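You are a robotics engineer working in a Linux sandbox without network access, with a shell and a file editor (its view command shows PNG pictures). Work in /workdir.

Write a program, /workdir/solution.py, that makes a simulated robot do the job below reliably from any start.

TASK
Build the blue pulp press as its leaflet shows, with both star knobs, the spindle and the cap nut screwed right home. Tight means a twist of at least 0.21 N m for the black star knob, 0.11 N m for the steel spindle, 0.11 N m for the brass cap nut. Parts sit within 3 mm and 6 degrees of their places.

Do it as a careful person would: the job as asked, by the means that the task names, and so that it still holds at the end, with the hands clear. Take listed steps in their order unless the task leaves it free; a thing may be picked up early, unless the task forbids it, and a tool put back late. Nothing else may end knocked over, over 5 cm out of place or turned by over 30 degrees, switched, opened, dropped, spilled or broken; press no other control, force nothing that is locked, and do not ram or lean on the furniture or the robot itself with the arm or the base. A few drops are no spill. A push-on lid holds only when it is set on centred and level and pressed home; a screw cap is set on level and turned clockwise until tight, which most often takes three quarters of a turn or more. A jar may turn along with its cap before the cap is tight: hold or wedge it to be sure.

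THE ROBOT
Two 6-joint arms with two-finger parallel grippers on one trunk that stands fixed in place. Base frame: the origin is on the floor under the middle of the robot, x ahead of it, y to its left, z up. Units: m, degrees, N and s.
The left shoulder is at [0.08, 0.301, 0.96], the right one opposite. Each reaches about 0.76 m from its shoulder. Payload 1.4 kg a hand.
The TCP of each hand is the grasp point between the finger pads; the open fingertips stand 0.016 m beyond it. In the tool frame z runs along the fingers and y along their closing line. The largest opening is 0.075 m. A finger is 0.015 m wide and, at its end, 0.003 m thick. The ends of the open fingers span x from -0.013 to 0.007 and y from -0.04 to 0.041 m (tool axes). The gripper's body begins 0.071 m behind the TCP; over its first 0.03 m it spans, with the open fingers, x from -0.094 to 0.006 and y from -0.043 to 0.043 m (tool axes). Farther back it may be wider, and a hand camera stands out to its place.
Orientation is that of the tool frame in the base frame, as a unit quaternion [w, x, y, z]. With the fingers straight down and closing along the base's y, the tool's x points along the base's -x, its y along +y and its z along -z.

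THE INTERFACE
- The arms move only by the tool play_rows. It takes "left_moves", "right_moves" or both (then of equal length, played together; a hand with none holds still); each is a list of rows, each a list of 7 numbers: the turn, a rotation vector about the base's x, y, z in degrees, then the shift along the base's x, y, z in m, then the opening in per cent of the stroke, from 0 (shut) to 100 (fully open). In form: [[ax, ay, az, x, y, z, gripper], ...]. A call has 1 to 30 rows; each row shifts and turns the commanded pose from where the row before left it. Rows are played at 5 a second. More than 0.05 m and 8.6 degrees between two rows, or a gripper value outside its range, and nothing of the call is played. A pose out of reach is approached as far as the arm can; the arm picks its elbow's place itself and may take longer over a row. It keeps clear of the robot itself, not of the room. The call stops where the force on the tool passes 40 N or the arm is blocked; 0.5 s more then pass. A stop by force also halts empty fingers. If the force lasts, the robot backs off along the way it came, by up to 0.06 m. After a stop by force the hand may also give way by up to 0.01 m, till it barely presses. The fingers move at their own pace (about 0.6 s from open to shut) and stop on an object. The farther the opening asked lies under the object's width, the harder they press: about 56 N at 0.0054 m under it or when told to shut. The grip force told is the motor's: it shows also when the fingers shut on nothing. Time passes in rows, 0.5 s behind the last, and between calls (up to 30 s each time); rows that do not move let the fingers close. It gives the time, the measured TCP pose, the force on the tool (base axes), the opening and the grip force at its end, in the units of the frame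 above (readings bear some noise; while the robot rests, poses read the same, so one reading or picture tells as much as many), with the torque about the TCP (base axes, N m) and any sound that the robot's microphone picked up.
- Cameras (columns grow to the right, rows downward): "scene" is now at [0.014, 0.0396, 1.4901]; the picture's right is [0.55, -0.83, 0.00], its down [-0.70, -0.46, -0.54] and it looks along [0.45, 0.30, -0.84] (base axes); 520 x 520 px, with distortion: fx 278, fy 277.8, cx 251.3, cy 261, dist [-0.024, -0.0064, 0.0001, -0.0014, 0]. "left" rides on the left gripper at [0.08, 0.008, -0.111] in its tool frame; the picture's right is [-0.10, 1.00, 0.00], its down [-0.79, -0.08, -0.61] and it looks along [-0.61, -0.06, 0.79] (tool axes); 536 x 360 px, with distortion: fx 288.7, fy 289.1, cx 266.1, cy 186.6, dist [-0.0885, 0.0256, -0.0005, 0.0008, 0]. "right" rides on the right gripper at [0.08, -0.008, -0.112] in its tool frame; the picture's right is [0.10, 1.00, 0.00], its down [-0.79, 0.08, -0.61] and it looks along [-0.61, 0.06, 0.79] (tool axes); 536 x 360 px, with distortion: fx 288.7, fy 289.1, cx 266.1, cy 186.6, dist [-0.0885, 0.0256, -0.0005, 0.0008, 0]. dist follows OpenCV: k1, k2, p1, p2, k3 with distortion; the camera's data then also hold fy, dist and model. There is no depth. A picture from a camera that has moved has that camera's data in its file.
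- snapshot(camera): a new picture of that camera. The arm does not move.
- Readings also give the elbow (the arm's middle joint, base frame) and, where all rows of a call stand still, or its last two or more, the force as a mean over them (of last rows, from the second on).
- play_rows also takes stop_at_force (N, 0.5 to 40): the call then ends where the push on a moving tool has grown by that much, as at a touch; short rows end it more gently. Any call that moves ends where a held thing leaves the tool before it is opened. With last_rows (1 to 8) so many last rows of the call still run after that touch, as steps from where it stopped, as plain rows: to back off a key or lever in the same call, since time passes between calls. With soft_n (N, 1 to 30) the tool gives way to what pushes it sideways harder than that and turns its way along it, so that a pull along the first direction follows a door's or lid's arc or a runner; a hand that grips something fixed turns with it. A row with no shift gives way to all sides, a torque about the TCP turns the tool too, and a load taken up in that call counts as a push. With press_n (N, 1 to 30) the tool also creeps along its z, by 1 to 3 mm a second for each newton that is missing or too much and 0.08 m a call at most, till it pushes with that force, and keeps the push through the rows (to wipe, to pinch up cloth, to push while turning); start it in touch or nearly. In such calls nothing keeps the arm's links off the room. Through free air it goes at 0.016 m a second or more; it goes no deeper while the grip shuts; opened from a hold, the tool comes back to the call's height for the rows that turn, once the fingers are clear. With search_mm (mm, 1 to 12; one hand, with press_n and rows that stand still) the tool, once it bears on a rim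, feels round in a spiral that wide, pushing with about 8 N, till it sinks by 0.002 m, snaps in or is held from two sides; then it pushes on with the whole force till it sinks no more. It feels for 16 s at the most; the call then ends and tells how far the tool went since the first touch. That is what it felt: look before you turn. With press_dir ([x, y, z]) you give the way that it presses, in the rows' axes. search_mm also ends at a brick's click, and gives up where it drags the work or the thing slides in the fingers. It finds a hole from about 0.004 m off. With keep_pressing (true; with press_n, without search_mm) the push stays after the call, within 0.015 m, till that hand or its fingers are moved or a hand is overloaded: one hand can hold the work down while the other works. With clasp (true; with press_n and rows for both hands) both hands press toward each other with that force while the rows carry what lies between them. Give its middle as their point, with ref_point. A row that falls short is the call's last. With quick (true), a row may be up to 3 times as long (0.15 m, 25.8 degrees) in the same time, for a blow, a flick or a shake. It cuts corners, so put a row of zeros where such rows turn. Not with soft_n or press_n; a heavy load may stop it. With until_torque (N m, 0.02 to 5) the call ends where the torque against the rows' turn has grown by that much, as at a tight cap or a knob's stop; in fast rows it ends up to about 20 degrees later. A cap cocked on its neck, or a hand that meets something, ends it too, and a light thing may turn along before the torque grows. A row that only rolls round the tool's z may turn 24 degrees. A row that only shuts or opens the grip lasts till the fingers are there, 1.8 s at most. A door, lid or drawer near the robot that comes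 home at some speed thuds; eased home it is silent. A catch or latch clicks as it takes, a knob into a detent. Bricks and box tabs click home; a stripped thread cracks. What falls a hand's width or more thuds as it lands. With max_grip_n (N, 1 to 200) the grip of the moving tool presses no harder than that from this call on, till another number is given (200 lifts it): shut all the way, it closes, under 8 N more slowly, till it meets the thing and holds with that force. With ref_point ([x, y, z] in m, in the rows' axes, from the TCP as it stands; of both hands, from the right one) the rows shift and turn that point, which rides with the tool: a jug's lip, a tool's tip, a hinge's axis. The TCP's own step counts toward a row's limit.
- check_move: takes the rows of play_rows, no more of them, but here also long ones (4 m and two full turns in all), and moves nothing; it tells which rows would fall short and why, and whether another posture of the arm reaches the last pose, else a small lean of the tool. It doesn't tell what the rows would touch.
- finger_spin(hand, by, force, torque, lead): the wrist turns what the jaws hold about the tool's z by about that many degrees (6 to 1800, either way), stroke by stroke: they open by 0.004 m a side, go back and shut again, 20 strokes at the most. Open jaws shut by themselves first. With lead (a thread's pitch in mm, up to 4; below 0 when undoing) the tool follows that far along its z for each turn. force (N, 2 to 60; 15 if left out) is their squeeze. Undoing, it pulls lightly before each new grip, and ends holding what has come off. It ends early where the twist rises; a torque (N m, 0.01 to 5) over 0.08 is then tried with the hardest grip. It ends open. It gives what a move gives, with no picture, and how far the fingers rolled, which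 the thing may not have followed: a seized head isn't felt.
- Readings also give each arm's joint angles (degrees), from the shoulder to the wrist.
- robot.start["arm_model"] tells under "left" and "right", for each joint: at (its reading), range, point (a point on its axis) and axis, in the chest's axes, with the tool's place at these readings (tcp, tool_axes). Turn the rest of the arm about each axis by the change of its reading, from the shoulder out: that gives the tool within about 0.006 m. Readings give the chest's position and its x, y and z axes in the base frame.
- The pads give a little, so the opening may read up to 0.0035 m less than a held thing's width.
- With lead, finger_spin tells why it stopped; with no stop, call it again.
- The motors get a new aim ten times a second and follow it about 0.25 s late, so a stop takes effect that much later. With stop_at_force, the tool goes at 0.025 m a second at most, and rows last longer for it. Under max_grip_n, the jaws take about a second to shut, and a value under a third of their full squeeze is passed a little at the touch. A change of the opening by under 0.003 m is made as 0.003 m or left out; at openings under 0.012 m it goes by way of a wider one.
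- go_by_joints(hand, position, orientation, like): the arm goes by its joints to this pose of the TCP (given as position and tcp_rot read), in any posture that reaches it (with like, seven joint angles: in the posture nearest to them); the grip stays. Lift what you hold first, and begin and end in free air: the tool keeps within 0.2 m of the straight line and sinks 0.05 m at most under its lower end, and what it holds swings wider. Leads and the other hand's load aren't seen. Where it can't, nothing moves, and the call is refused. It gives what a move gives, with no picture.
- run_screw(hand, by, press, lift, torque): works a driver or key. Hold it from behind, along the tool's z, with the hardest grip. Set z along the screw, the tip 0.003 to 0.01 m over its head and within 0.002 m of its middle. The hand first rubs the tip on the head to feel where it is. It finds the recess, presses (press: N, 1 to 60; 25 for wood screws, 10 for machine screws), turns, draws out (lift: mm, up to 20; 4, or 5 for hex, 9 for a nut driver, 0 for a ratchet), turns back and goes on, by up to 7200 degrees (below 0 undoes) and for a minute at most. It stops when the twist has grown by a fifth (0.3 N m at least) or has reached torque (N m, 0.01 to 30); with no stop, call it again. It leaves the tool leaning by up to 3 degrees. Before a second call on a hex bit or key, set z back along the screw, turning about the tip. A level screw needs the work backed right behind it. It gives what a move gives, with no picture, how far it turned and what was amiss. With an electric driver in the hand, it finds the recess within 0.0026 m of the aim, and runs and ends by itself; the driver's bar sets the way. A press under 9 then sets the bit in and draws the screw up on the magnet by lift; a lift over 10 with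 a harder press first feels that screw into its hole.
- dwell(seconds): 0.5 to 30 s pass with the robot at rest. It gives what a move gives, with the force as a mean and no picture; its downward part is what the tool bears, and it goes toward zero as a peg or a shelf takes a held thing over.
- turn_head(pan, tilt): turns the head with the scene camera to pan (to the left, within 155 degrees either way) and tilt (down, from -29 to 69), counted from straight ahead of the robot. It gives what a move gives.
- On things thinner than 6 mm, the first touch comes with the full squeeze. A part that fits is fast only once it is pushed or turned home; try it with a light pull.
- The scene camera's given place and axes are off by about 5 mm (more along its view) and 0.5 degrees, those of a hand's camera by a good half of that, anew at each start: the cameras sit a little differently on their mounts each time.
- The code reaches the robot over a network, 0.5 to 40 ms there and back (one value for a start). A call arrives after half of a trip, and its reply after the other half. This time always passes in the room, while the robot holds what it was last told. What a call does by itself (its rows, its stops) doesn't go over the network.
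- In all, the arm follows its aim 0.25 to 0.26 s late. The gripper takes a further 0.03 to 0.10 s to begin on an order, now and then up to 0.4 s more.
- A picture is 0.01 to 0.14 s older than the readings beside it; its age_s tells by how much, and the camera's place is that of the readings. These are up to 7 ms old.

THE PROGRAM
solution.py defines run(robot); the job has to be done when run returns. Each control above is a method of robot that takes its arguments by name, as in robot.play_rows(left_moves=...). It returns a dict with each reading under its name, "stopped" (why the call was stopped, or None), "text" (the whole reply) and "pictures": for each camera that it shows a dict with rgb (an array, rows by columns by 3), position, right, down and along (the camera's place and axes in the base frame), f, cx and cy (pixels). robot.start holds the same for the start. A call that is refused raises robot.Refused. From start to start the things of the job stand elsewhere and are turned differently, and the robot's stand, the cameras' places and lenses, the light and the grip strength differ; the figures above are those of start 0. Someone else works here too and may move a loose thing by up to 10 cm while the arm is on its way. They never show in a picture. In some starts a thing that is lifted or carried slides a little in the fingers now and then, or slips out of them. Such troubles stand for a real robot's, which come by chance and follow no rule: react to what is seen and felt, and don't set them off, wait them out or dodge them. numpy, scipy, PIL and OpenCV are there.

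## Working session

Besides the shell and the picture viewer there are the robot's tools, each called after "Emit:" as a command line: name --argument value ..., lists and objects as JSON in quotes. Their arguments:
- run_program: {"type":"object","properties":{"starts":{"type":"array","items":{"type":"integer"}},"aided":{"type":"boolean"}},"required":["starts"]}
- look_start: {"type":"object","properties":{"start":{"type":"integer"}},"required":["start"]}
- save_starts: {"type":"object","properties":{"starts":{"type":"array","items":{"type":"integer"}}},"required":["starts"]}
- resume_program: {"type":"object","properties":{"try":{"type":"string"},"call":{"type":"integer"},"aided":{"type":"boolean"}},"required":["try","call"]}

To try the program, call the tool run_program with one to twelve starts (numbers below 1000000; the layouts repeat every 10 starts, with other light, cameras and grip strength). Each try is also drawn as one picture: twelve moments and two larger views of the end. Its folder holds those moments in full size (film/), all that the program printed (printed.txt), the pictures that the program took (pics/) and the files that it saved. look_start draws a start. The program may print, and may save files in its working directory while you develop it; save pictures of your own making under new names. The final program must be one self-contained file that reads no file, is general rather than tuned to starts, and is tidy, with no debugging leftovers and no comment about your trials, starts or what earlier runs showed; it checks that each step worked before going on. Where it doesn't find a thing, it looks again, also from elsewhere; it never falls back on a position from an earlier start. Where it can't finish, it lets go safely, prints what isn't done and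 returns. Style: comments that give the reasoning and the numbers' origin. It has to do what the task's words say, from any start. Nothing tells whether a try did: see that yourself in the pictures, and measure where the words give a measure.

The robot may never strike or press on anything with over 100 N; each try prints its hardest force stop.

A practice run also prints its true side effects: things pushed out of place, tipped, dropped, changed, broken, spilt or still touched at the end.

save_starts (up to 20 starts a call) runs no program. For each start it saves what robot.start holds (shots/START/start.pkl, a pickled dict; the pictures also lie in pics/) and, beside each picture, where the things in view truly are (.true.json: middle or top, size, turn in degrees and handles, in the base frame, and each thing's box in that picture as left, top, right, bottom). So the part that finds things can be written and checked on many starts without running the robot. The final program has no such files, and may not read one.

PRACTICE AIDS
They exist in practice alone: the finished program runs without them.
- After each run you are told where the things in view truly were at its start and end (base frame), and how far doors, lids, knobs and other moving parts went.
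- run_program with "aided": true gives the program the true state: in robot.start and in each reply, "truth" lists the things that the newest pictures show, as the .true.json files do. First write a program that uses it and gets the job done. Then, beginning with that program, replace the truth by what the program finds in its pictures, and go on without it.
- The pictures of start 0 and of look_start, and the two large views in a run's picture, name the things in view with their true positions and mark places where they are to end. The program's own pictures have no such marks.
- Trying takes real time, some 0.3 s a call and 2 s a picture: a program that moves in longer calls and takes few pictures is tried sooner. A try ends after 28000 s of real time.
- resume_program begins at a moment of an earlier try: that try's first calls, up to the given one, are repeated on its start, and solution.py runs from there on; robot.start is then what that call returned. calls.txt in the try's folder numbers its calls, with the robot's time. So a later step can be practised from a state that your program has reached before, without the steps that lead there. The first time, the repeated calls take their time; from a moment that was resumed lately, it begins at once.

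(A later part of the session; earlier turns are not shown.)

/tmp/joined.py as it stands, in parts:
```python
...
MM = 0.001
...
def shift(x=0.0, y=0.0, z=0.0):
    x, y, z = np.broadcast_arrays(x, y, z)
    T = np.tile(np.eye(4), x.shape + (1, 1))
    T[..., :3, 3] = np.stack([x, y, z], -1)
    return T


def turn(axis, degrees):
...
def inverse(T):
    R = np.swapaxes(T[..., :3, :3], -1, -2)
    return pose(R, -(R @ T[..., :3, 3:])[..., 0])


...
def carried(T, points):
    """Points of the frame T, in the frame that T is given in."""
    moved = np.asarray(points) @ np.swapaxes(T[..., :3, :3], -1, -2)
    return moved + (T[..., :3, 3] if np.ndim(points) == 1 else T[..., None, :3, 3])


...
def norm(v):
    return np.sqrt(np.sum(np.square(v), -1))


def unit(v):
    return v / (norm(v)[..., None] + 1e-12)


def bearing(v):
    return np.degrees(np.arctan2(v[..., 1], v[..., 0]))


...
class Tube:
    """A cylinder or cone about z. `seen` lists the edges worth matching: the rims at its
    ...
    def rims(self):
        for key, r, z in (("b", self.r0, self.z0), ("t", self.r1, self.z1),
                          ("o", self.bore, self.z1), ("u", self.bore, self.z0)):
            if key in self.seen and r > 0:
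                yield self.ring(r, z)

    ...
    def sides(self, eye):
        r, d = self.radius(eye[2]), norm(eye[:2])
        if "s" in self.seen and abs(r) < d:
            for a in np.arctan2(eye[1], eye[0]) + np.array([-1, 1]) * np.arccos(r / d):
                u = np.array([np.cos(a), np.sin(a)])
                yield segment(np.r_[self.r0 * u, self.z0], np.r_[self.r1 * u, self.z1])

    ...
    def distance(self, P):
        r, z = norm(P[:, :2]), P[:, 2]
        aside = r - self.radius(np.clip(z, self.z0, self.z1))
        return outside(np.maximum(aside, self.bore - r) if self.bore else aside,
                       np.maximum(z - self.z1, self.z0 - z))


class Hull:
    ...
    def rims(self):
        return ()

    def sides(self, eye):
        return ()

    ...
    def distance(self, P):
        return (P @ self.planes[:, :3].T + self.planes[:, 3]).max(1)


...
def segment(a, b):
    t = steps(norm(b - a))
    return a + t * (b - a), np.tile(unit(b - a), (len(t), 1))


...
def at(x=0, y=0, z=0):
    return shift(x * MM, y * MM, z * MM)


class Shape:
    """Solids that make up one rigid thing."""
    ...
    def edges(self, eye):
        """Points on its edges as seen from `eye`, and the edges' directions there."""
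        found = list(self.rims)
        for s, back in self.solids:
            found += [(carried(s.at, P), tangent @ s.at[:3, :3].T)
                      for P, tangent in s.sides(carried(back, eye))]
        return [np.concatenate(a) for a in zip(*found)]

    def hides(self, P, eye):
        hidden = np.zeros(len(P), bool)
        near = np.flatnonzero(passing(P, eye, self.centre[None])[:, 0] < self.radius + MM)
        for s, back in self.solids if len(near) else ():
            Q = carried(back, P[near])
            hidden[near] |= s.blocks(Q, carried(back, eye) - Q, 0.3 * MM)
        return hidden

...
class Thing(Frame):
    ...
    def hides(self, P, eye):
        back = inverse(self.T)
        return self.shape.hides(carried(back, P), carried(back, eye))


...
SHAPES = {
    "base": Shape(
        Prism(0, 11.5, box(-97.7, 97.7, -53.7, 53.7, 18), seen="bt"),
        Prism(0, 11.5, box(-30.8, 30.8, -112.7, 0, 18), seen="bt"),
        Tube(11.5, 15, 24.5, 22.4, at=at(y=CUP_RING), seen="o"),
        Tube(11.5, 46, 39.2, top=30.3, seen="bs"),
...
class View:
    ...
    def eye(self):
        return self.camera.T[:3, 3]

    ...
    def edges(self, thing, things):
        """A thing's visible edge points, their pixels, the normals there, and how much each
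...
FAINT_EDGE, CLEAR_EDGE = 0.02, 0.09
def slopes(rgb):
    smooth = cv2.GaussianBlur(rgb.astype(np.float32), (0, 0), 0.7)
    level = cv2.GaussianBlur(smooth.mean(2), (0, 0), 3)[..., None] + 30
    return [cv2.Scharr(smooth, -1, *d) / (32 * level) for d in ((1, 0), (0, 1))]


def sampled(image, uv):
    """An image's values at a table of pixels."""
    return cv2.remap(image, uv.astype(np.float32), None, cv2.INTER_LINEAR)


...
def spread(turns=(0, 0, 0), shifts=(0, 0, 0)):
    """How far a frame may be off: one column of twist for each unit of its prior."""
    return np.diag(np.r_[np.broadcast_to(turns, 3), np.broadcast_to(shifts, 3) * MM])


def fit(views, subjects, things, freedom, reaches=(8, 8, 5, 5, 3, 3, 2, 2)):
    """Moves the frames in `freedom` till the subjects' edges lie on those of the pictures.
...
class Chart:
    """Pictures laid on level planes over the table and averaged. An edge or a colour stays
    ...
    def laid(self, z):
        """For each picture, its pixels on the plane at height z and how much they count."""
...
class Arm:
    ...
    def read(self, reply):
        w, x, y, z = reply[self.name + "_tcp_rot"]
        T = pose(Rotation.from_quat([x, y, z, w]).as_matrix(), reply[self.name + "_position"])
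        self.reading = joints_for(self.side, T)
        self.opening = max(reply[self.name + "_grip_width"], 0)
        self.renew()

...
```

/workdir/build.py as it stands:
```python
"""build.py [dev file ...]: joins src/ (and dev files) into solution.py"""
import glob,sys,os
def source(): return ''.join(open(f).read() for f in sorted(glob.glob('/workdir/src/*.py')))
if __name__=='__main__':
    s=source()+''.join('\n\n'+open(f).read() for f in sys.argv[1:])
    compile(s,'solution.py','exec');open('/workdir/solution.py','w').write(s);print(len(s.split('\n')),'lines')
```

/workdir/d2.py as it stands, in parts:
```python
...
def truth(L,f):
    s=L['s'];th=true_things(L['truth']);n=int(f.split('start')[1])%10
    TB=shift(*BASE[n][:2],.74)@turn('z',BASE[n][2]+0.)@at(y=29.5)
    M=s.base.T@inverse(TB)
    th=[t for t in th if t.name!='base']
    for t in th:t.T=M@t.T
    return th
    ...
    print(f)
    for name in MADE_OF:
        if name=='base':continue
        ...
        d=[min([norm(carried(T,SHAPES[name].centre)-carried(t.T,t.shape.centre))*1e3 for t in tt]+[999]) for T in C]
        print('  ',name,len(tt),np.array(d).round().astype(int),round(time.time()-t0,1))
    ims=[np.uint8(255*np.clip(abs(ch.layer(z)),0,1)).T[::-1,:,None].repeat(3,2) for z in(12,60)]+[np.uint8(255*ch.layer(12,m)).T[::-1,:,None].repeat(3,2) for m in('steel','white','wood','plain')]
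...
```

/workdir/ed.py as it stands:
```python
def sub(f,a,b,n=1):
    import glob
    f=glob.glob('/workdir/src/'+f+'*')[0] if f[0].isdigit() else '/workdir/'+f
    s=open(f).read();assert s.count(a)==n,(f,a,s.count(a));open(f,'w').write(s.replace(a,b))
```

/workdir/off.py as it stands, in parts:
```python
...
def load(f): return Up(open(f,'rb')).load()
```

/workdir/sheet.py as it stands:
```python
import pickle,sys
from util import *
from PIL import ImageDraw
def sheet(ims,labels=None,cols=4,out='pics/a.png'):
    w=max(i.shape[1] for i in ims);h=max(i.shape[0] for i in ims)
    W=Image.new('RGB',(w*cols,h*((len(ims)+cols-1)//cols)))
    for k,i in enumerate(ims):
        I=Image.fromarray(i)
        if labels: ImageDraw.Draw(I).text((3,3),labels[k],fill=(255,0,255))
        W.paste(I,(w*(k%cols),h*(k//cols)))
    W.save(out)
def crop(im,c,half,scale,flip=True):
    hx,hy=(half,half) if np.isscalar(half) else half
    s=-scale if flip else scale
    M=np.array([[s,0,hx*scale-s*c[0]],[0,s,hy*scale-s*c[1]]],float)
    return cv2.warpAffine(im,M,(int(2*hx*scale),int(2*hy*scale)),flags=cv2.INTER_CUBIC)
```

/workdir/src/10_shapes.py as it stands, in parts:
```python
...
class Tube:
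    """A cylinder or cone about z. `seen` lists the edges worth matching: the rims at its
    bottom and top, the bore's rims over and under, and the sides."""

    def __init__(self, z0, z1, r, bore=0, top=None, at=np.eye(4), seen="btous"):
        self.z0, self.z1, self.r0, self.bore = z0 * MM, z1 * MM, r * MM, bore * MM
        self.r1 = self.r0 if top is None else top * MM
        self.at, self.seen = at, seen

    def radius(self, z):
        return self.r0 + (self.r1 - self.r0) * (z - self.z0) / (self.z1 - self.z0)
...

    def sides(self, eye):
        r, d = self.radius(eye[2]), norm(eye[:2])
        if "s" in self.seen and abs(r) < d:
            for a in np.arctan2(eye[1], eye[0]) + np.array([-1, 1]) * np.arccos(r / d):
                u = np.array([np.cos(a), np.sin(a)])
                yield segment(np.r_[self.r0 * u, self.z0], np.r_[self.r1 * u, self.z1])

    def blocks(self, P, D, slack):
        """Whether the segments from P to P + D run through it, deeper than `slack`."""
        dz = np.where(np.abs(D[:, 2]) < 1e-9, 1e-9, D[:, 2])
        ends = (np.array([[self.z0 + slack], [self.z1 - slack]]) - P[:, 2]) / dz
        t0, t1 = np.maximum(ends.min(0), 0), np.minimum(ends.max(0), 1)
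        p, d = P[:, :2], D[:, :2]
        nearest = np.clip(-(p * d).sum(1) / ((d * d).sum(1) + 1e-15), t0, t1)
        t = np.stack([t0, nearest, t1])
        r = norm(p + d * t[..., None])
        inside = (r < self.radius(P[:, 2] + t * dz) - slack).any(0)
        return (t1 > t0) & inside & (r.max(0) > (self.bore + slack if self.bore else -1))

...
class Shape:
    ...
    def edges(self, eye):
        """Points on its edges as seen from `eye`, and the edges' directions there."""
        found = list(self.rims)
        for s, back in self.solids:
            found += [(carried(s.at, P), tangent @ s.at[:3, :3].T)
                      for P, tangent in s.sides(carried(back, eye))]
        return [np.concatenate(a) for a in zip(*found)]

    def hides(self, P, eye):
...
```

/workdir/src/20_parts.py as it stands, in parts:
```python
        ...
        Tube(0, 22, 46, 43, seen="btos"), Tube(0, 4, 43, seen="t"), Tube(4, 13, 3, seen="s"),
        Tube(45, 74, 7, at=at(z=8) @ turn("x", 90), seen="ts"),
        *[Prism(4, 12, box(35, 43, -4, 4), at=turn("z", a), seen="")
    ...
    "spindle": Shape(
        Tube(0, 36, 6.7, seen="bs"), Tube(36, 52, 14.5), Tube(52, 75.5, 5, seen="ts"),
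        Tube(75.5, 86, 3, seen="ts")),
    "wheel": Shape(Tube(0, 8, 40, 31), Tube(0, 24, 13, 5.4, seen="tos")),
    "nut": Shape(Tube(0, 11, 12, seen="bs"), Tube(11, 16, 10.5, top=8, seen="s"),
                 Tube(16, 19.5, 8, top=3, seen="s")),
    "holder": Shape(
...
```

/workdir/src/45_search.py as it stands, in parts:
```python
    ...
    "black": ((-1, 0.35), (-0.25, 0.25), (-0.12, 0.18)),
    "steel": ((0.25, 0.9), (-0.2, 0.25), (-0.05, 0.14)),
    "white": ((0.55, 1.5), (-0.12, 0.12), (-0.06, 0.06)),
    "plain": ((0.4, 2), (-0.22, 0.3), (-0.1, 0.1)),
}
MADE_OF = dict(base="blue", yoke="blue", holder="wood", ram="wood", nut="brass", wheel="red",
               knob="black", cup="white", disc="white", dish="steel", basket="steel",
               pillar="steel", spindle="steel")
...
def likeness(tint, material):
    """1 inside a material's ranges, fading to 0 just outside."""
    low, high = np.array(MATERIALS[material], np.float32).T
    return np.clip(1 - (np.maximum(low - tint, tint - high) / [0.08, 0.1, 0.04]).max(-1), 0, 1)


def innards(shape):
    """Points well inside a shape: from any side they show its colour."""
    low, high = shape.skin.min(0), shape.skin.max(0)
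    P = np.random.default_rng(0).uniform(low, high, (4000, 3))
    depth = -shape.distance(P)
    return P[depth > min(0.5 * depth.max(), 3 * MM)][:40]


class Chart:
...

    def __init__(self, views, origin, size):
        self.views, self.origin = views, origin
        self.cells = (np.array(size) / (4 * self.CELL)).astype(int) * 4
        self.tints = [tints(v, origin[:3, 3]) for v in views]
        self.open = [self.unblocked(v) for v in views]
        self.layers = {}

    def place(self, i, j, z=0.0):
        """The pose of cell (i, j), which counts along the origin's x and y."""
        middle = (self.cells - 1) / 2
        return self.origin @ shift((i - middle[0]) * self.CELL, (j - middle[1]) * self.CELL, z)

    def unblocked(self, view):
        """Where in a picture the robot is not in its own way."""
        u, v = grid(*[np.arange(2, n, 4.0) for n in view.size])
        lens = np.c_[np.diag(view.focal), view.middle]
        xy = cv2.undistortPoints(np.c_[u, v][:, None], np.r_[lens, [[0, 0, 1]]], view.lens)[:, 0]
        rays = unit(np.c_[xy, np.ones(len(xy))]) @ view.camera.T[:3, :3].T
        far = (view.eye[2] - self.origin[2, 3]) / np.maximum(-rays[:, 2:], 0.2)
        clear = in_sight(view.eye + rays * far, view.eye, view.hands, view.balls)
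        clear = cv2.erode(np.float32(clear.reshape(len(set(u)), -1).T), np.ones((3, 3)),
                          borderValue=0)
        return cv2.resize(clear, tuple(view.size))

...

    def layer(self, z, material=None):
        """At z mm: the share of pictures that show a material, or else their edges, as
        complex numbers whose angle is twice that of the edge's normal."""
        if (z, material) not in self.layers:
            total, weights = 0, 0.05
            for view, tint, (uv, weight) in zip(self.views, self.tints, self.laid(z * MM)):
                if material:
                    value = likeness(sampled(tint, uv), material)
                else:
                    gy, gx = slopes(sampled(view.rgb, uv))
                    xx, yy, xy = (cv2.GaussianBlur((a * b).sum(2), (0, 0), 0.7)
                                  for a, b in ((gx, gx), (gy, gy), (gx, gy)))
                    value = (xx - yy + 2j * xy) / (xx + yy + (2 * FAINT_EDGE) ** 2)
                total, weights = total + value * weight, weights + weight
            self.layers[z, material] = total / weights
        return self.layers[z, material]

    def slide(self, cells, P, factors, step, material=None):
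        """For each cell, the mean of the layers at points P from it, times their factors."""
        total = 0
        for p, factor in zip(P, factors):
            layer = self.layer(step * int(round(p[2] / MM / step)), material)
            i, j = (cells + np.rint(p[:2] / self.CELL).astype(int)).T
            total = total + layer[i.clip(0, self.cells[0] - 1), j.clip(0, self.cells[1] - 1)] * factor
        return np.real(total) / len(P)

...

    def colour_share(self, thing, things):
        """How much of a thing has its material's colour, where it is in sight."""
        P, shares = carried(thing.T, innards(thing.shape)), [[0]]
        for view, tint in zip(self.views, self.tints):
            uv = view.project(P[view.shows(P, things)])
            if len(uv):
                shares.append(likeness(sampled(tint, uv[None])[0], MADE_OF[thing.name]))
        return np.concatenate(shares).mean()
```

View /workdir/pics/a.png

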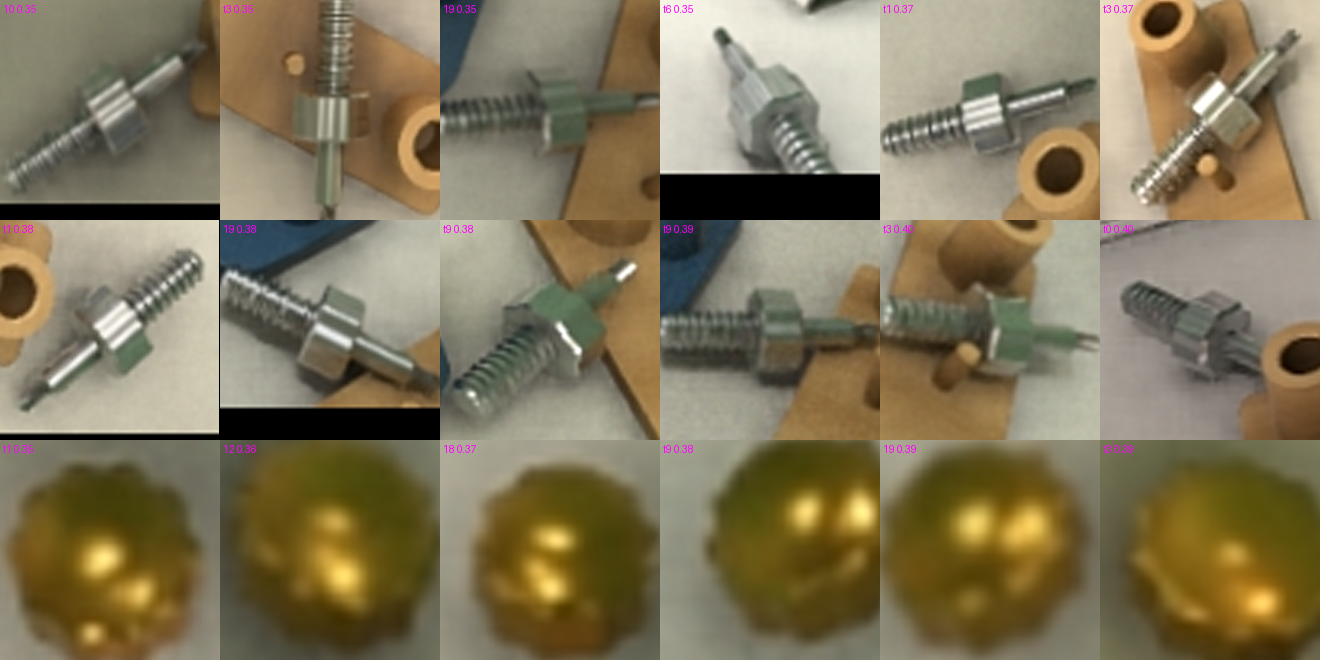

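```bash
cd /workdir; cat > e.py <<'E'
from ed import sub
s=open('src/45_search.py').read()
a=s.index('    def slide');b=s.index('    def colour_share')
s=s[:a]+'''    def slide(self, P, factors, step, material=None):
        """For each cell, the mean of the layers at points P from it, times their factors."""
        total = np.zeros(self.cells, np.complex64)
        for p, factor in zip(P, np.complex64(factors)):
            layer = self.layer(step * int(round(p[2] / MM / step)), material)
            d = np.rint(p[:2] / self.CELL).astype(int).clip(-self.cells, self.cells)
            here, there = (tuple(map(slice, np.maximum(e, 0), self.cells + np.minimum(e, 0)))
                           for e in (-d, d))
            total[here] += layer[there] * factor
        return total.real / len(P)

    def candidates(self, name, rest, yaws, count):
        """The likeliest poses of a part that rests as in `rest`, turned by one of the yaws."""
        shape = SHAPES[name]
        above = carried(inverse(rest), carried(rest, shape.centre) + [0, 0, 1])
        P, tangent = map(np.concatenate, zip(shape.edges(above), shape.grain(above)))
        keep = ~shape.hides(P, above) & (np.abs(tangent @ rest[2, :3]) < 0.4)
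        every = 1 + keep.sum() // 100
        P, tangent, inner = P[keep][::every], tangent[keep][::every], innards(shape)[:12]
        merit = []
        for T in turn("z", np.array(yaws, float)) @ rest:
            hue = self.slide(carried(T, inner), np.ones(len(inner)), 12, MADE_OF[name])
            factors = -np.exp(-2j * np.radians(bearing(tangent @ T[:3, :3].T)))
            merit.append(self.slide(carried(T, P), factors, 4) * np.minimum(hue / 0.6, 1))
        best, yaw, found = np.max(merit, 0), np.array(yaws)[np.argmax(merit, 0)], []
        while len(found) < count and best.max() > 0.03:
            i, j = np.unravel_index(best.argmax(), best.shape)
            found.append(self.place(i, j) @ turn("z", yaw[i, j]) @ rest)
            cv2.circle(best, (int(j), int(i)), int(0.6 * shape.radius / self.CELL), 0, -1)
        return found

'''+s[b:]
s=s.replace("self.layers[z, material] = total / weights","self.layers[z, material] = np.complex64(total / weights)")
s=s.replace('''    "steel": ((0.25, 0.9), (-0.2, 0.25), (-0.05, 0.14)),
''','''    "steel": ((0.2, 2), (-0.25, 0.25), (-0.06, 0.22)),
''').replace('''    "plain": ((0.4, 2), (-0.22, 0.3), (-0.1, 0.1)),
''','')
open('src/45_search.py','w').write(s)
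sub('10','''    bottom and top, the bore's rims over and under, and the sides."""''','''    bottom and top, the bore's rims over and under, and the sides. A grain of rings or of
    flutes is too fine to be matched, but shows in the direction of the picture's edges."""''')
sub('10','''    def blocks(self, P, D, slack):
        """Whether the segments''','''    def grain(self, eye):
        if set("rf") & set(self.seen):
            a = np.arctan2(eye[1], eye[0]) + np.array([-0.5, 0, 0.5])
            for c, s in zip(np.cos(a), np.sin(a)):
                P, along = segment(*[np.array([self.r0 * c, self.r0 * s, z]) for z in (self.z0, self.z1)])
                yield P, along if "f" in self.seen else 0 * along + [-s, c, 0]

    def blocks(self, P, D, slack):
        """Whether the segments''')
sub('10','''    def sides(self, eye):
        return ()

''','''    def sides(self, eye):
        return ()

    grain = sides

''')
sub('10','''        found = list(self.rims)
        for s, back in self.solids:
            found += [(carried(s.at, P), tangent @ s.at[:3, :3].T)
                      for P, tangent in s.sides(carried(back, eye))]
        return [np.concatenate(a) for a in zip(*found)]
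''','''        return self.lines(self.rims, lambda s, back: s.sides(carried(back, eye)))

    def grain(self, eye):
        return self.lines(self.rims[:1], lambda s, back: s.grain(carried(back, eye)))

    def lines(self, fixed, of_solid):
        found = fixed + [(carried(s.at, P), tangent @ s.at[:3, :3].T)
                         for s, back in self.solids for P, tangent in of_solid(s, back)]
        return [np.concatenate(a) for a in zip(*found)]
''')
sub('20','''Tube(0, 36, 6.7, seen="bs"), Tube(36, 52, 14.5), Tube(52, 75.5, 5, seen="ts"),''','''Tube(0, 36, 6.7, seen="bsr"), Tube(36, 52, 14.5, seen="btsf"), Tube(52, 75.5, 5, seen="tsf"),''')
sub('20','Tube(45, 74, 7, at','Tube(45, 74, 6, at')
sub('20','''Shape(Tube(0, 11, 12, seen="bs"), Tube(11, 16, 10.5, top=8, seen="s"),
                 Tube(16, 19.5, 8, top=3, seen="s")),''','''Shape(Tube(0, 10, 12), Tube(10, 15, 11, top=9, seen="s"),
                 Tube(15, 19.5, 9, top=4, seen="s")),''')
E
python3 e.py; sed -i 's/^    ims=.*//; s/^    sheet(ims.*//' d2.py; python3 d2.py runs/011_start1[02879] runs/010_start[13456] | egrep 'runs|dish|spindle|cup|disc|pillar|basket'
```

```text
runs/011_start10
   cup 1 [  2 112 503 630 402 156 415 642] 9.4
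   disc 1 [  1 249 140 287 371 147 369 232] 9.5
   dish 1 [  4 473 140 205 254 426 176 224] 11.2
   basket 1 [  3 275 444 226 376 143 271 352] 11.9
   pillar 2 [  1   1 105 423 136 273 295 305] 12.5
   spindle 1 [624 659 597 582 685 261 562 590] 14.1
runs/011_start12
   cup 1 [  3 257 247 353 169  89 511 644] 9.2
   disc 1 [  2 155 404 139 302 422 335 165] 9.2
   dish 1 [  1 532 112 163 277 134 605 215] 10.9
   basket 1 [  2 195 396 395 512 225 200 134] 11.6
   pillar 2 [  2   1 485 418 307 294 174 675] 12.1
   spindle 1 [507 359 488 238 528 181 497 347] 13.6
runs/011_start17
   cup 1 [  2 250 358 166 554 333 301 389] 8.9
   disc 1 [  2 388 135 150 134 465 375 324] 8.9
   dish 1 [  2 526 155 270 220 169 586 477] 10.5
   basket 1 [  2 501 436 463 139 163 458 403] 11.1
   pillar 2 [  1  97   1 120 198 195 215 160] 11.6
   spindle 1 [581 289 718 620 635 261 273 623] 13.0
runs/011_start18
   cup 1 [  1 238 227 177 426 211 197 329] 8.9
   disc 1 [  3 394 135 375 142 351 104 296] 8.9
   dish 1 [  2 591 153 409 230 217 395 221] 10.6
   basket 1 [  1 612 162 421 248 372 445 184] 11.2
   pillar 2 [  1   1 449 419 454 418 496 245] 11.7
   spindle 1 [664 342 330 640 623 358 527 625] 13.1
runs/011_start19
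   cup 1 [  1  92  85 182 401 423 143 200] 8.7
   disc 1 [  2 114 363 126 116 323 348 344] 8.7
   dish 1 [  1 149 513 256 336 246 274  68] 10.3
   basket 1 [  2 407 402 304 278 461 275 325] 11.0
   pillar 2 [  1   4 450 449 176 433 451 465] 11.5
   spindle 1 [683 563 662 538 510 631 704 398] 13.0
runs/010_start1
   cup 1 [  4 230 164 213 112 169  20 628] 8.7
   disc 1 [  3 280 378 357 192 171 441 266] 8.7
   dish 1 [  7 615 174 257 365 157 407 154] 10.4
   basket 1 [  3 542 171 347 187 409 132 367] 11.0
   pillar 2 [  1   2 196 138 136 400 406 477] 11.6
   spindle 1 [340 647 637 652 722 309 364 282] 13.0
runs/010_start3
   cup 1 [  1 577 227 323 569 119 176 543] 8.5
   disc 1 [  1 339 215 200 316 241 363 266] 8.5
   dish 1 [  2 539 146 175 221 355 222 167] 10.0
   basket 1 [  2 469 329 350 401 259 497 428] 10.6
   pillar 2 [  1   1 377 298 213 155 135 398] 11.0
   spindle 1 [698 459 754 274 246 232 721 348] 12.3
runs/010_start4
   cup 1 [ 10 289 175 130 499 600 336 546] 8.9
   disc 1 [  9 365 146 381 500 104 129 134] 8.9
   dish 1 [  5 609 161 338 274 458 322 113] 10.8
   basket 1 [  9 204 175 429 449 404 427 104] 11.5
   pillar 2 [  9   8 440 500  90 690 275 374] 12.2
   spindle 1 [708 777 703 723 672 282 748 692] 13.8
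runs/010_start5
   cup 1 [  3 382 477 574 171 349 606 540] 10.5
   disc 1 [  1 151 161 375 507 309 396 363] 10.5
   dish 1 [  4 512 178 250 175 338 185 222] 12.3
   basket 1 [  3 536 399 356 426 212 280 356] 13.0
   pillar 2 [  1   1 158 539 129 536 198 166] 13.6
   spindle 1 [757 674 710 597 692 697 226 292] 15.3
runs/010_start6
   cup 1 [  2 253 281 334 260 312 510 352] 10.4
   disc 1 [  2 115 396 213 199 408 371 204] 10.4
   dish 1 [ 31 653 166 336 231 594 430 248] 12.2
   basket 1 [  2 526 318 374 159 539 322 539] 12.9
   pillar 2 [  1   1 113 235 128 183 145  98] 13.4
   spindle 1 [321 371 316 370 378 324 733 656] 15.0
```

```bash
cd /workdir; cat > d5.py <<'E'
from d2 import *
ims=[];lab=[]
for f in ['runs/011_start1%d'%i for i in (0,2,7,8,9)]+['runs/010_start3']:
    L=load(f+'/log.pkl');s=L['s'];V=L['V'];th=truth(L,f);t=[t for t in th if t.name=='spindle'][0];c=carried(t.T,t.shape.centre)
    fit([V[0]],[s.base],[s.base],{s.head:spread(0.5,5)})
    Chart.CELL=MM
    ch=Chart(V,shift(c[0],c[1],s.table),(0.2,0.2))
    W=[w for uv,w in ch.laid(0.018)];w=np.array([x[100,100] for x in W]);o=np.argsort(-w)
    print(f,w)
    LL=list(ch.laid(0.018))
    for i in o[:4]: ims.append(sampled(V[i].rgb,LL[i][0]));lab.append('%.2f'%w[i])
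    l=ch.layer(18);hsv=np.dstack([np.angle(l)%(2*np.pi)/2/np.pi*180,255+0*l.real,np.clip(abs(l)*400,0,255)]).astype(np.uint8)
    ims.append(cv2.cvtColor(hsv,cv2.COLOR_HSV2RGB));lab.append('')
    ims.append(np.uint8(sum(sampled(v.rgb,uv)*w[...,None] for v,(uv,w) in zip(V,LL))/(sum(W)[...,None]+1e-6)));lab.append('')
sheet(ims,lab,6)
E
python3 d5.py
```

```text
runs/011_start10 [0.25 0.58 0.3  0.52 0.29 0.37 0.46 0.39 0.4  0.29 0.34 0.37 0.44 0.   0.   0.   0.78]
runs/011_start12 [0.2  0.37 0.34 0.45 0.25 0.26 0.26 0.58 0.23 0.28 0.3  0.   0.   0.   0.02 0.34 0.49]
runs/011_start17 [0.23 0.43 0.46 0.55 0.23 0.   0.27 0.09 0.55 0.33 0.15 0.56 0.53 0.   0.34 0.53 0.48]
runs/011_start18 [0.23 0.37 0.26 0.23 0.25 0.32 0.4  0.37 0.47 0.54 0.   0.42 0.   0.28 0.36 0.   0.57]
runs/011_start19 [0.23 0.55 0.8  0.27 0.45 0.39 0.39 0.51 0.64 0.37 0.44 0.33 0.52 0.   0.   0.   0.  ]
runs/010_start3 [0.26 0.46 0.29 0.27 0.61 0.38 0.29 0.8  0.   0.   0.   0.38 0.   0.   0.   0.   0.71]
```

View /workdir/pics/a.png

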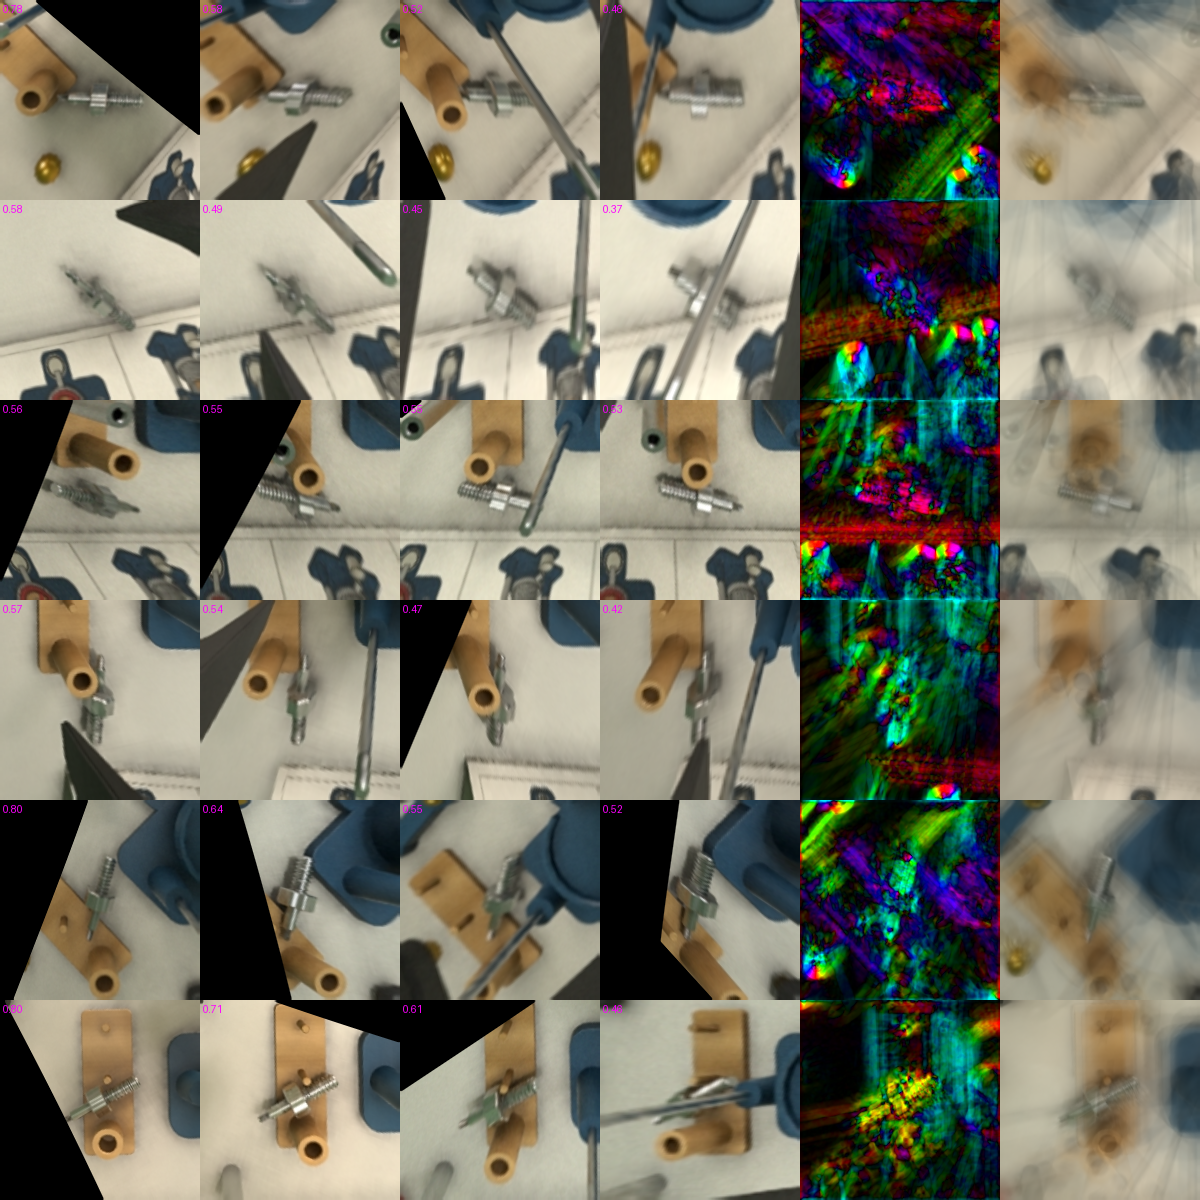

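```bash
cd /workdir; cat > e.py <<'E'
from ed import sub
s=open('src/45_search.py').read()
a=s.index('    def layer');b=s.index('    def colour_share')
s=s[:a]+'''    def layer(self, z, cue):
        """The mean over the pictures of a cue on the plane at z mm."""
        if (z, cue) not in self.layers:
            total, weights = 0, 0.05
            for view, tint, (uv, weight) in zip(self.views, self.tints, self.laid(z * MM)):
                if cue == "edges":
                    # Complex numbers, their angle twice that of the edge's normal.
                    gy, gx = slopes(sampled(view.rgb, uv))
                    xx, yy, xy = (cv2.GaussianBlur((a * b).sum(2), (0, 0), 0.7)
                                  for a, b in ((gx, gx), (gy, gy), (gx, gy)))
                    value = (xx - yy + 2j * xy) / (xx + yy + (2 * FAINT_EDGE) ** 2)
                elif cue == "blots":
                    # Bare steel that differs by a fifth from the 60 mm round it.
                    rgb = sampled(view.rgb, uv)
                    ground = cv2.medianBlur(rgb, 31) + 10.0
                    value = np.minimum(np.abs((rgb + 10.0) / ground - 1).max(2) / 0.2, 1)
                    value *= likeness(sampled(tint, uv), "steel")
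                else:
                    value = likeness(sampled(tint, uv), cue)
                total, weights = total + value * weight, weights + weight
            self.layers[z, cue] = np.complex64(total / weights)
        return self.layers[z, cue]

    def slide(self, cue, P, factors=1):
        """For each cell, the mean of a cue at points P from it, each times its factor."""
        total, step = np.zeros(self.cells, np.complex64), 4 if cue == "edges" else 8
        for p, factor in zip(P, np.complex64(factors * np.ones(len(P)))):
            layer = self.layer(step * int(round(p[2] / MM / step)), cue)
            d = np.rint(p[:2] / self.CELL).astype(int).clip(-self.cells, self.cells)
            here, there = (tuple(map(slice, np.maximum(e, 0), self.cells + np.minimum(e, 0)))
                           for e in (-d, d))
            total[here] += layer[there] * factor
        return total.real / len(P)

    def candidates(self, name, rest, yaws, count):
        """The likeliest poses of a part that rests as in `rest`, turned by one of the yaws."""
        shape = SHAPES[name]
        above = carried(inverse(rest), carried(rest, shape.centre) + [0, 0, 1])
        P, tangent = shape.edges(above)
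        keep = ~shape.hides(P, above) & (np.abs(tangent @ rest[2, :3]) < 0.4)
        every = 1 + keep.sum() // 100
        P, tangent, inner = P[keep][::every], tangent[keep][::every], innards(shape)
        aside = 7 * MM * np.cross(tangent, rest[2, :3])
        round_it = np.r_[P + aside, P - aside]
        round_it = round_it[shape.distance(round_it) > 5 * MM]
        merit = []
        for T in turn("z", np.array(yaws, float)) @ rest:
            if name == "spindle":
                # It mirrors the table and is too small to show an outline from afar.
                merit.append(self.slide("blots", carried(T, inner))
                             - self.slide("blots", carried(T, round_it)))
            else:
                factors = -np.exp(-2j * np.radians(bearing(tangent @ T[:3, :3].T)))
                hue = self.slide(MADE_OF[name], carried(T, inner[:12]))
                merit.append(self.slide("edges", carried(T, P), factors) * np.minimum(hue / 0.6, 1))
        best, yaw, found = np.max(merit, 0), np.array(yaws)[np.argmax(merit, 0)], []
        while len(found) < count and best.max() > 0.03:
            i, j = np.unravel_index(best.argmax(), best.shape)
            found.append(self.place(i, j) @ turn("z", yaw[i, j]) @ rest)
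            self.merits.append(best.max())
            cv2.circle(best, (int(j), int(i)), int(0.6 * shape.radius / self.CELL), 0, -1)
        return found

'''+s[b:]
s=s.replace("self.layers = {}","self.layers = {};self.merits=[]")
open('src/45_search.py','w').write(s)
sub('d2.py',"round(time.time()-t0,1))","np.array(ch.merits),round(time.time()-t0,1));ch.merits=[]")
sub('d2.py',"for name in MADE_OF:","for name in os.environ.get('N',','.join(MADE_OF)).split(','):")
E
python3 e.py; N=spindle,dish python3 d2.py runs/011_start1[02879] runs/010_start[13456]
```

```text
runs/011_start10
   spindle 1 [551 587 171 539 598 577 184 689] [0.59 0.54 0.54 0.53 0.48 0.48 0.47 0.47] 4.6
   dish 1 [  4 473 140 205 254 426 176 224] [0.68 0.36 0.25 0.24 0.21 0.2  0.19 0.18] 6.6
runs/011_start12
   spindle 1 [567 482 394 255 517 342 263 593] [0.5  0.49 0.49 0.49 0.48 0.47 0.47 0.46] 4.4
   dish 1 [  1 532 112 163 277 147 605 215] [0.63 0.42 0.3  0.24 0.22 0.2  0.2  0.2 ] 6.8
runs/011_start17
   spindle 1 [573 203 133 549 313 197 640 426] [0.54 0.53 0.51 0.5  0.5  0.49 0.49 0.48] 4.4
   dish 1 [  2 526 155 271 220 169 586 477] [0.7  0.52 0.26 0.22 0.21 0.21 0.19 0.18] 6.5
runs/011_start18
   spindle 1 [663 626 648 610 566 622 683 643] [0.66 0.62 0.59 0.58 0.56 0.54 0.54 0.51] 4.7
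   dish 1 [  2 591 153 409 219 230 395 260] [0.63 0.37 0.28 0.22 0.21 0.21 0.21 0.21] 7.1
runs/011_start19
   spindle 1 [573 623 598 590 616 383  95 526] [0.59 0.58 0.57 0.54 0.51 0.51 0.51 0.51] 4.4
   dish 1 [  1 149 513 256 336 246 274  68] [0.7  0.29 0.27 0.22 0.2  0.2  0.19 0.19] 6.7
runs/010_start1
   spindle 1 [245 574 161 620  35 211 641 185] [0.52 0.51 0.49 0.45 0.45 0.45 0.44 0.41] 4.5
   dish 1 [  7 615 174 257 365 157 407 154] [0.51 0.4  0.29 0.22 0.21 0.21 0.19 0.18] 6.7
runs/010_start3
   spindle 1 [144 185 750 151 149 234 444  13] [0.48 0.48 0.47 0.46 0.45 0.44 0.4  0.4 ] 4.6
   dish 1 [  2 539 146 175 358 220 222 167] [0.68 0.34 0.26 0.23 0.21 0.21 0.21 0.18] 6.9
runs/010_start4
   spindle 1 [634 688 158 251 674 740 143 394] [0.51 0.49 0.47 0.46 0.46 0.46 0.46 0.45] 4.5
   dish 1 [  5 609 161 338 274 319 458 113] [0.62 0.37 0.27 0.23 0.21 0.21 0.2  0.19] 6.7
runs/010_start5
   spindle 1 [735 691 614 598 118 691 246 464] [0.65 0.53 0.5  0.5  0.49 0.49 0.49 0.47] 4.4
   dish 1 [  4 512 178 250 175 338 222 185] [0.67 0.47 0.23 0.22 0.21 0.21 0.2  0.2 ] 6.6
runs/010_start6
   spindle 1 [596 304 270 616 272 614 295 635] [0.52 0.51 0.49 0.49 0.49 0.48 0.47 0.46] 4.5
   dish 1 [ 31 653 166 336 231 594 430 293] [0.62 0.34 0.26 0.23 0.23 0.22 0.22 0.21] 6.8
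```

```bash
cd /workdir; cat > d5.py <<'E'
from d2 import *
ims=[];lab=[]
for f in ['runs/011_start1%d'%i for i in (0,2,7,8,9)]+['runs/010_start3']:
    L=load(f+'/log.pkl');s=L['s'];V=L['V'];th=truth(L,f);t=[t for t in th if t.name=='spindle'][0];c=carried(t.T,t.shape.centre)
    fit([V[0]],[s.base],[s.base],{s.head:spread(0.5,5)})
    ch=Chart(V,s.base.T,(1.1,0.6))
    im=np.uint8(255*ch.layer(16,'blots').real)[:,:,None].repeat(3,2).copy()
    p=(carried(inverse(s.base.T),c)[:2]/ch.CELL+ch.cells/2).astype(int);cv2.circle(im,(int(p[1]),int(p[0])),28,(255,0,0))
    ims.append(im.transpose(1,0,2)[::-1].copy())
sheet(ims,None,2)
E
python3 d5.py
```

```text
(no output)
```

View /workdir/pics/a.png

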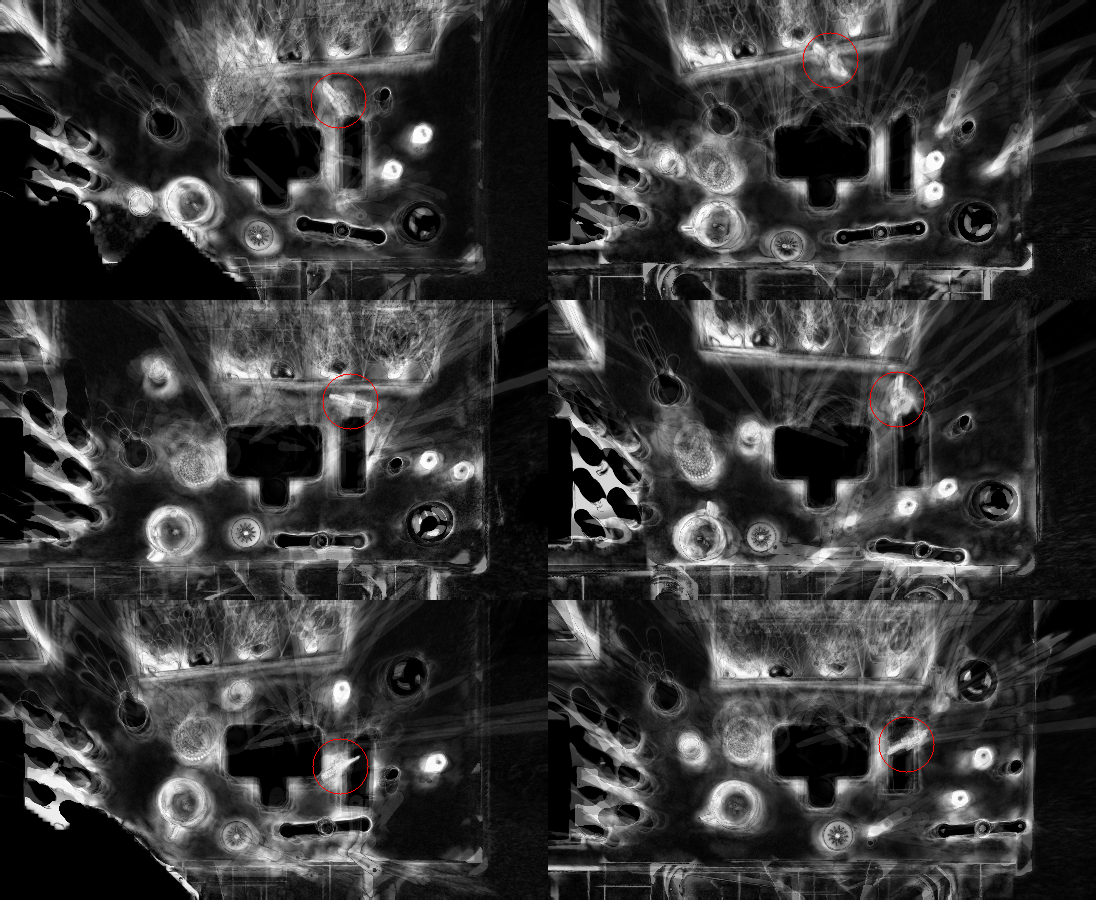

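```bash
cd /workdir; cat > e.py <<'E'
from ed import sub
s=open('src/45_search.py').read()
a=s.index('                elif cue == "blots"');b=s.index('                else:\n                    value = likeness')
s=s[:a]+'''                elif cue == "glints":
                    # Bare steel is full of small lights and darks; shadows are smooth.
                    busy = np.minimum(np.hypot(*map(norm, view.slope)) / CLEAR_EDGE, 1)
                    bare = cv2.erode(np.float32(likeness(tint, "steel")), np.ones((3, 3)))
                    value = sampled(cv2.GaussianBlur(busy * bare, (0, 0), 1), uv)
'''+s[b:]
s=s.replace('"blots"','"glints"')
s=s.replace("def __init__(self, views, origin, size):","def __init__(self, views, origin, size, known=()):")
s=s.replace("self.unblocked(v) for","self.unblocked(v, known) for")
s=s.replace('''def unblocked(self, view):
        """Where in a picture the robot is not in its own way."""''','''def unblocked(self, view, known):
        """Where a picture shows neither the robot itself nor things that are known."""''')
s=s.replace("view.eye, view.hands, view.balls)","view.eye, view.hands + list(known), view.balls)")
open('src/45_search.py','w').write(s)
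sub('d5.py',"ch=Chart(V,s.base.T,(1.1,0.6))","t0=time.time();ch=Chart(V,s.base.T,(1.1,0.44),[s.base]+[o for o in th if o.name not in('spindle','holder')]);C=ch.candidates('spindle',LYING,range(0,180,6),6);print(np.array([norm(carried(T,t.shape.centre)-c)*1e3 for T in C]).round(),np.array(ch.merits),time.time()-t0)")
sub('d5.py',"'blots'","'glints'")
sub('d5.py',"['runs/010_start3']","['runs/010_start%d'%i for i in (1,3,4,5,6)]")
E
python3 e.py; python3 d5.py
```

```text
[603. 171. 235. 105. 243. 307.] [0.47 0.47 0.47 0.43 0.38 0.38] 3.079977035522461
[ 92. 475. 554.  62.  38.  44.] [0.46 0.43 0.38 0.37 0.36 0.36] 3.01979660987854
[618. 215.  79. 699. 107. 372.] [0.46 0.4  0.37 0.36 0.35 0.35] 2.997988224029541
[625. 211. 329. 117. 668. 620.] [0.48 0.47 0.47 0.46 0.45 0.42] 2.9842934608459473
[  5. 250. 295. 643. 582.  31.] [0.49 0.48 0.45 0.42 0.41 0.41] 3.191769599914551
[124.  36. 756. 622. 220. 108.] [0.46 0.44 0.44 0.42 0.4  0.36] 3.150830030441284
[656.  32. 737. 222. 651. 209.] [0.49 0.47 0.4  0.38 0.35 0.34] 3.282593011856079
[812. 328. 119. 681. 449. 397.] [0.45 0.45 0.45 0.44 0.43 0.41] 3.0795111656188965
[799. 157. 676. 268. 658.  95.] [0.45 0.44 0.44 0.42 0.42 0.4 ] 3.109100103378296
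[146. 259. 648. 131.  39. 556.] [0.43 0.42 0.41 0.41 0.4  0.35] 3.1680855751037598
```

View /workdir/pics/a.png

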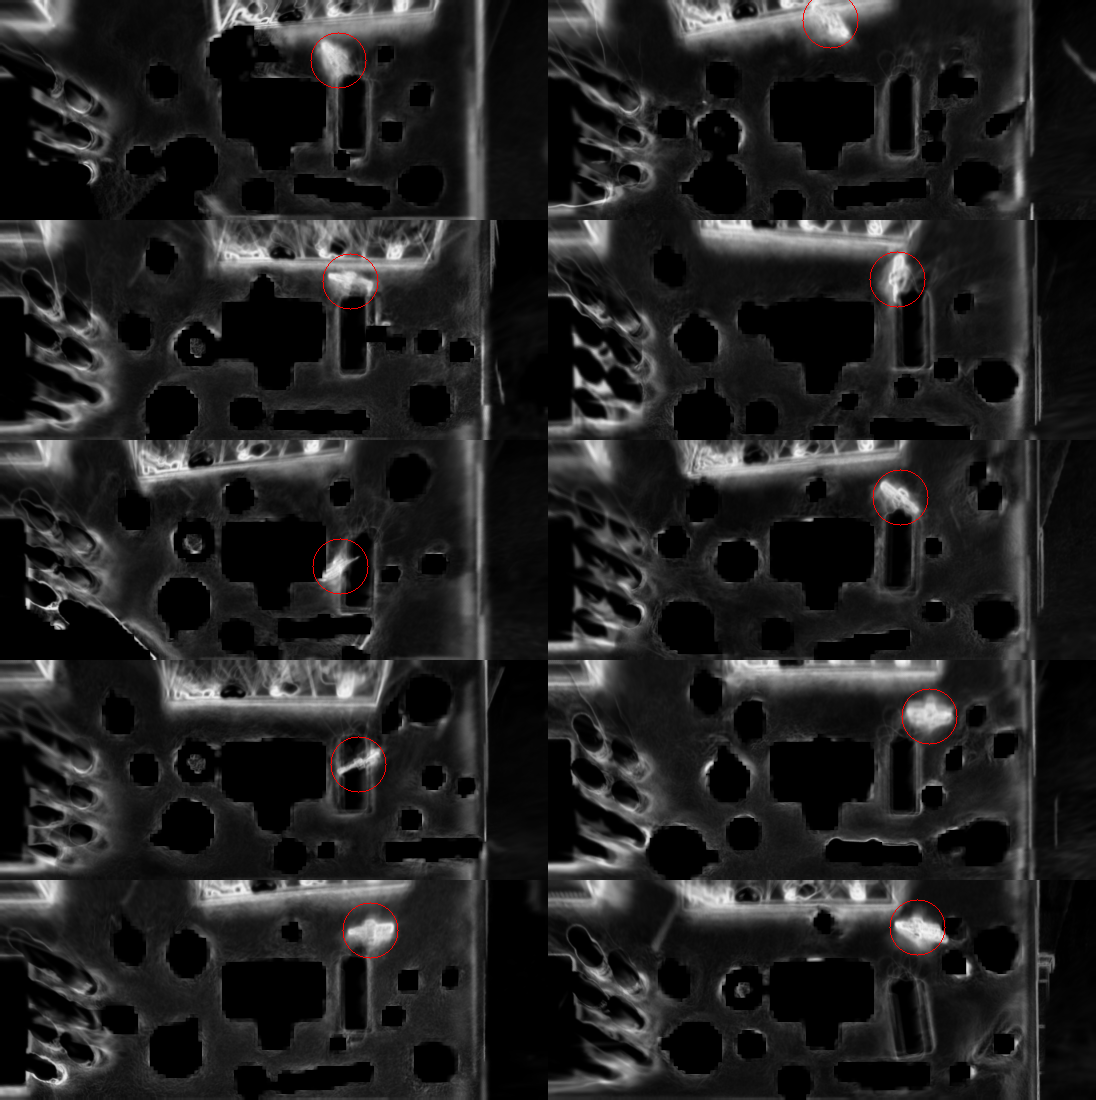

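```bash
cd /workdir; cat > e.py <<'E'
from ed import sub
sub('45','''        aside = 7 * MM * np.cross(tangent, rest[2, :3])
        round_it = np.r_[P + aside, P - aside]
        round_it = round_it[shape.distance(round_it) > 5 * MM]
''','''        round_it = shape.centre + unit(P - shape.centre) * 0.02 + (P - shape.centre)
''')
sub('45','''        round_it = shape.centre + unit(P - shape.centre) * 0.02 + (P - shape.centre)
''','''        a = np.linspace(0, 2 * np.pi, 30, endpoint=False)
        round_it = shape.centre + np.c_[0 * a, 30 * np.sin(a), 58 * np.cos(a)] * MM
''')
sub('d5.py','(1.1,0.44)','(1.1,0.56)')
E
python3 e.py; python3 d5.py; python3 - <<'E'
from off import *
import collections
seen={}
for f in sorted(glob.glob('shots/*/pics/*.true.json')):
    for t in json.load(open(f))['things']:
        if 'leaf' in t['name'] or 'stand' in t['name'] or 'sheet' in t['name']: seen[f.split('/')[1]]=t
for k,t in seen.items():print(k,t)
L=load('runs/011_start12/log.pkl');sheet([L['V'][i].rgb for i in (0,3,7,16)],None,2)
E
```

```text
[661.  10. 160. 231. 170. 637.] [0.58 0.52 0.5  0.48 0.46 0.46] 2.428663492202759
[ 80. 525. 553. 699. 530. 515.] [0.51 0.49 0.48 0.47 0.46 0.45] 2.2887277603149414
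[108. 246. 185.   6. 209. 609.] [0.53 0.46 0.46 0.43 0.41 0.4 ] 2.261898994445801
[663. 666. 647.   5. 364. 641.] [0.55 0.51 0.51 0.5  0.48 0.46] 2.568953275680542
[  7. 224.  32. 293. 690. 246.] [0.71 0.54 0.52 0.51 0.47 0.47] 2.3799891471862793
[  6.  32. 654. 122. 756. 345.] [0.57 0.54 0.49 0.48 0.46 0.46] 2.2369837760925293
[ 34. 703. 716. 751. 517. 146.] [0.61 0.53 0.5  0.5  0.49 0.47] 2.336583375930786
[  8. 136. 795.  22. 717. 151.] [0.54 0.5  0.47 0.47 0.45 0.44] 2.1362433433532715
[677. 117.  10.  35. 800. 791.] [0.55 0.53 0.53 0.51 0.51 0.49] 2.2839691638946533
[ 12.  37. 693. 137. 364. 365.] [0.6  0.56 0.5  0.5  0.47 0.46] 2.3826138973236084
```

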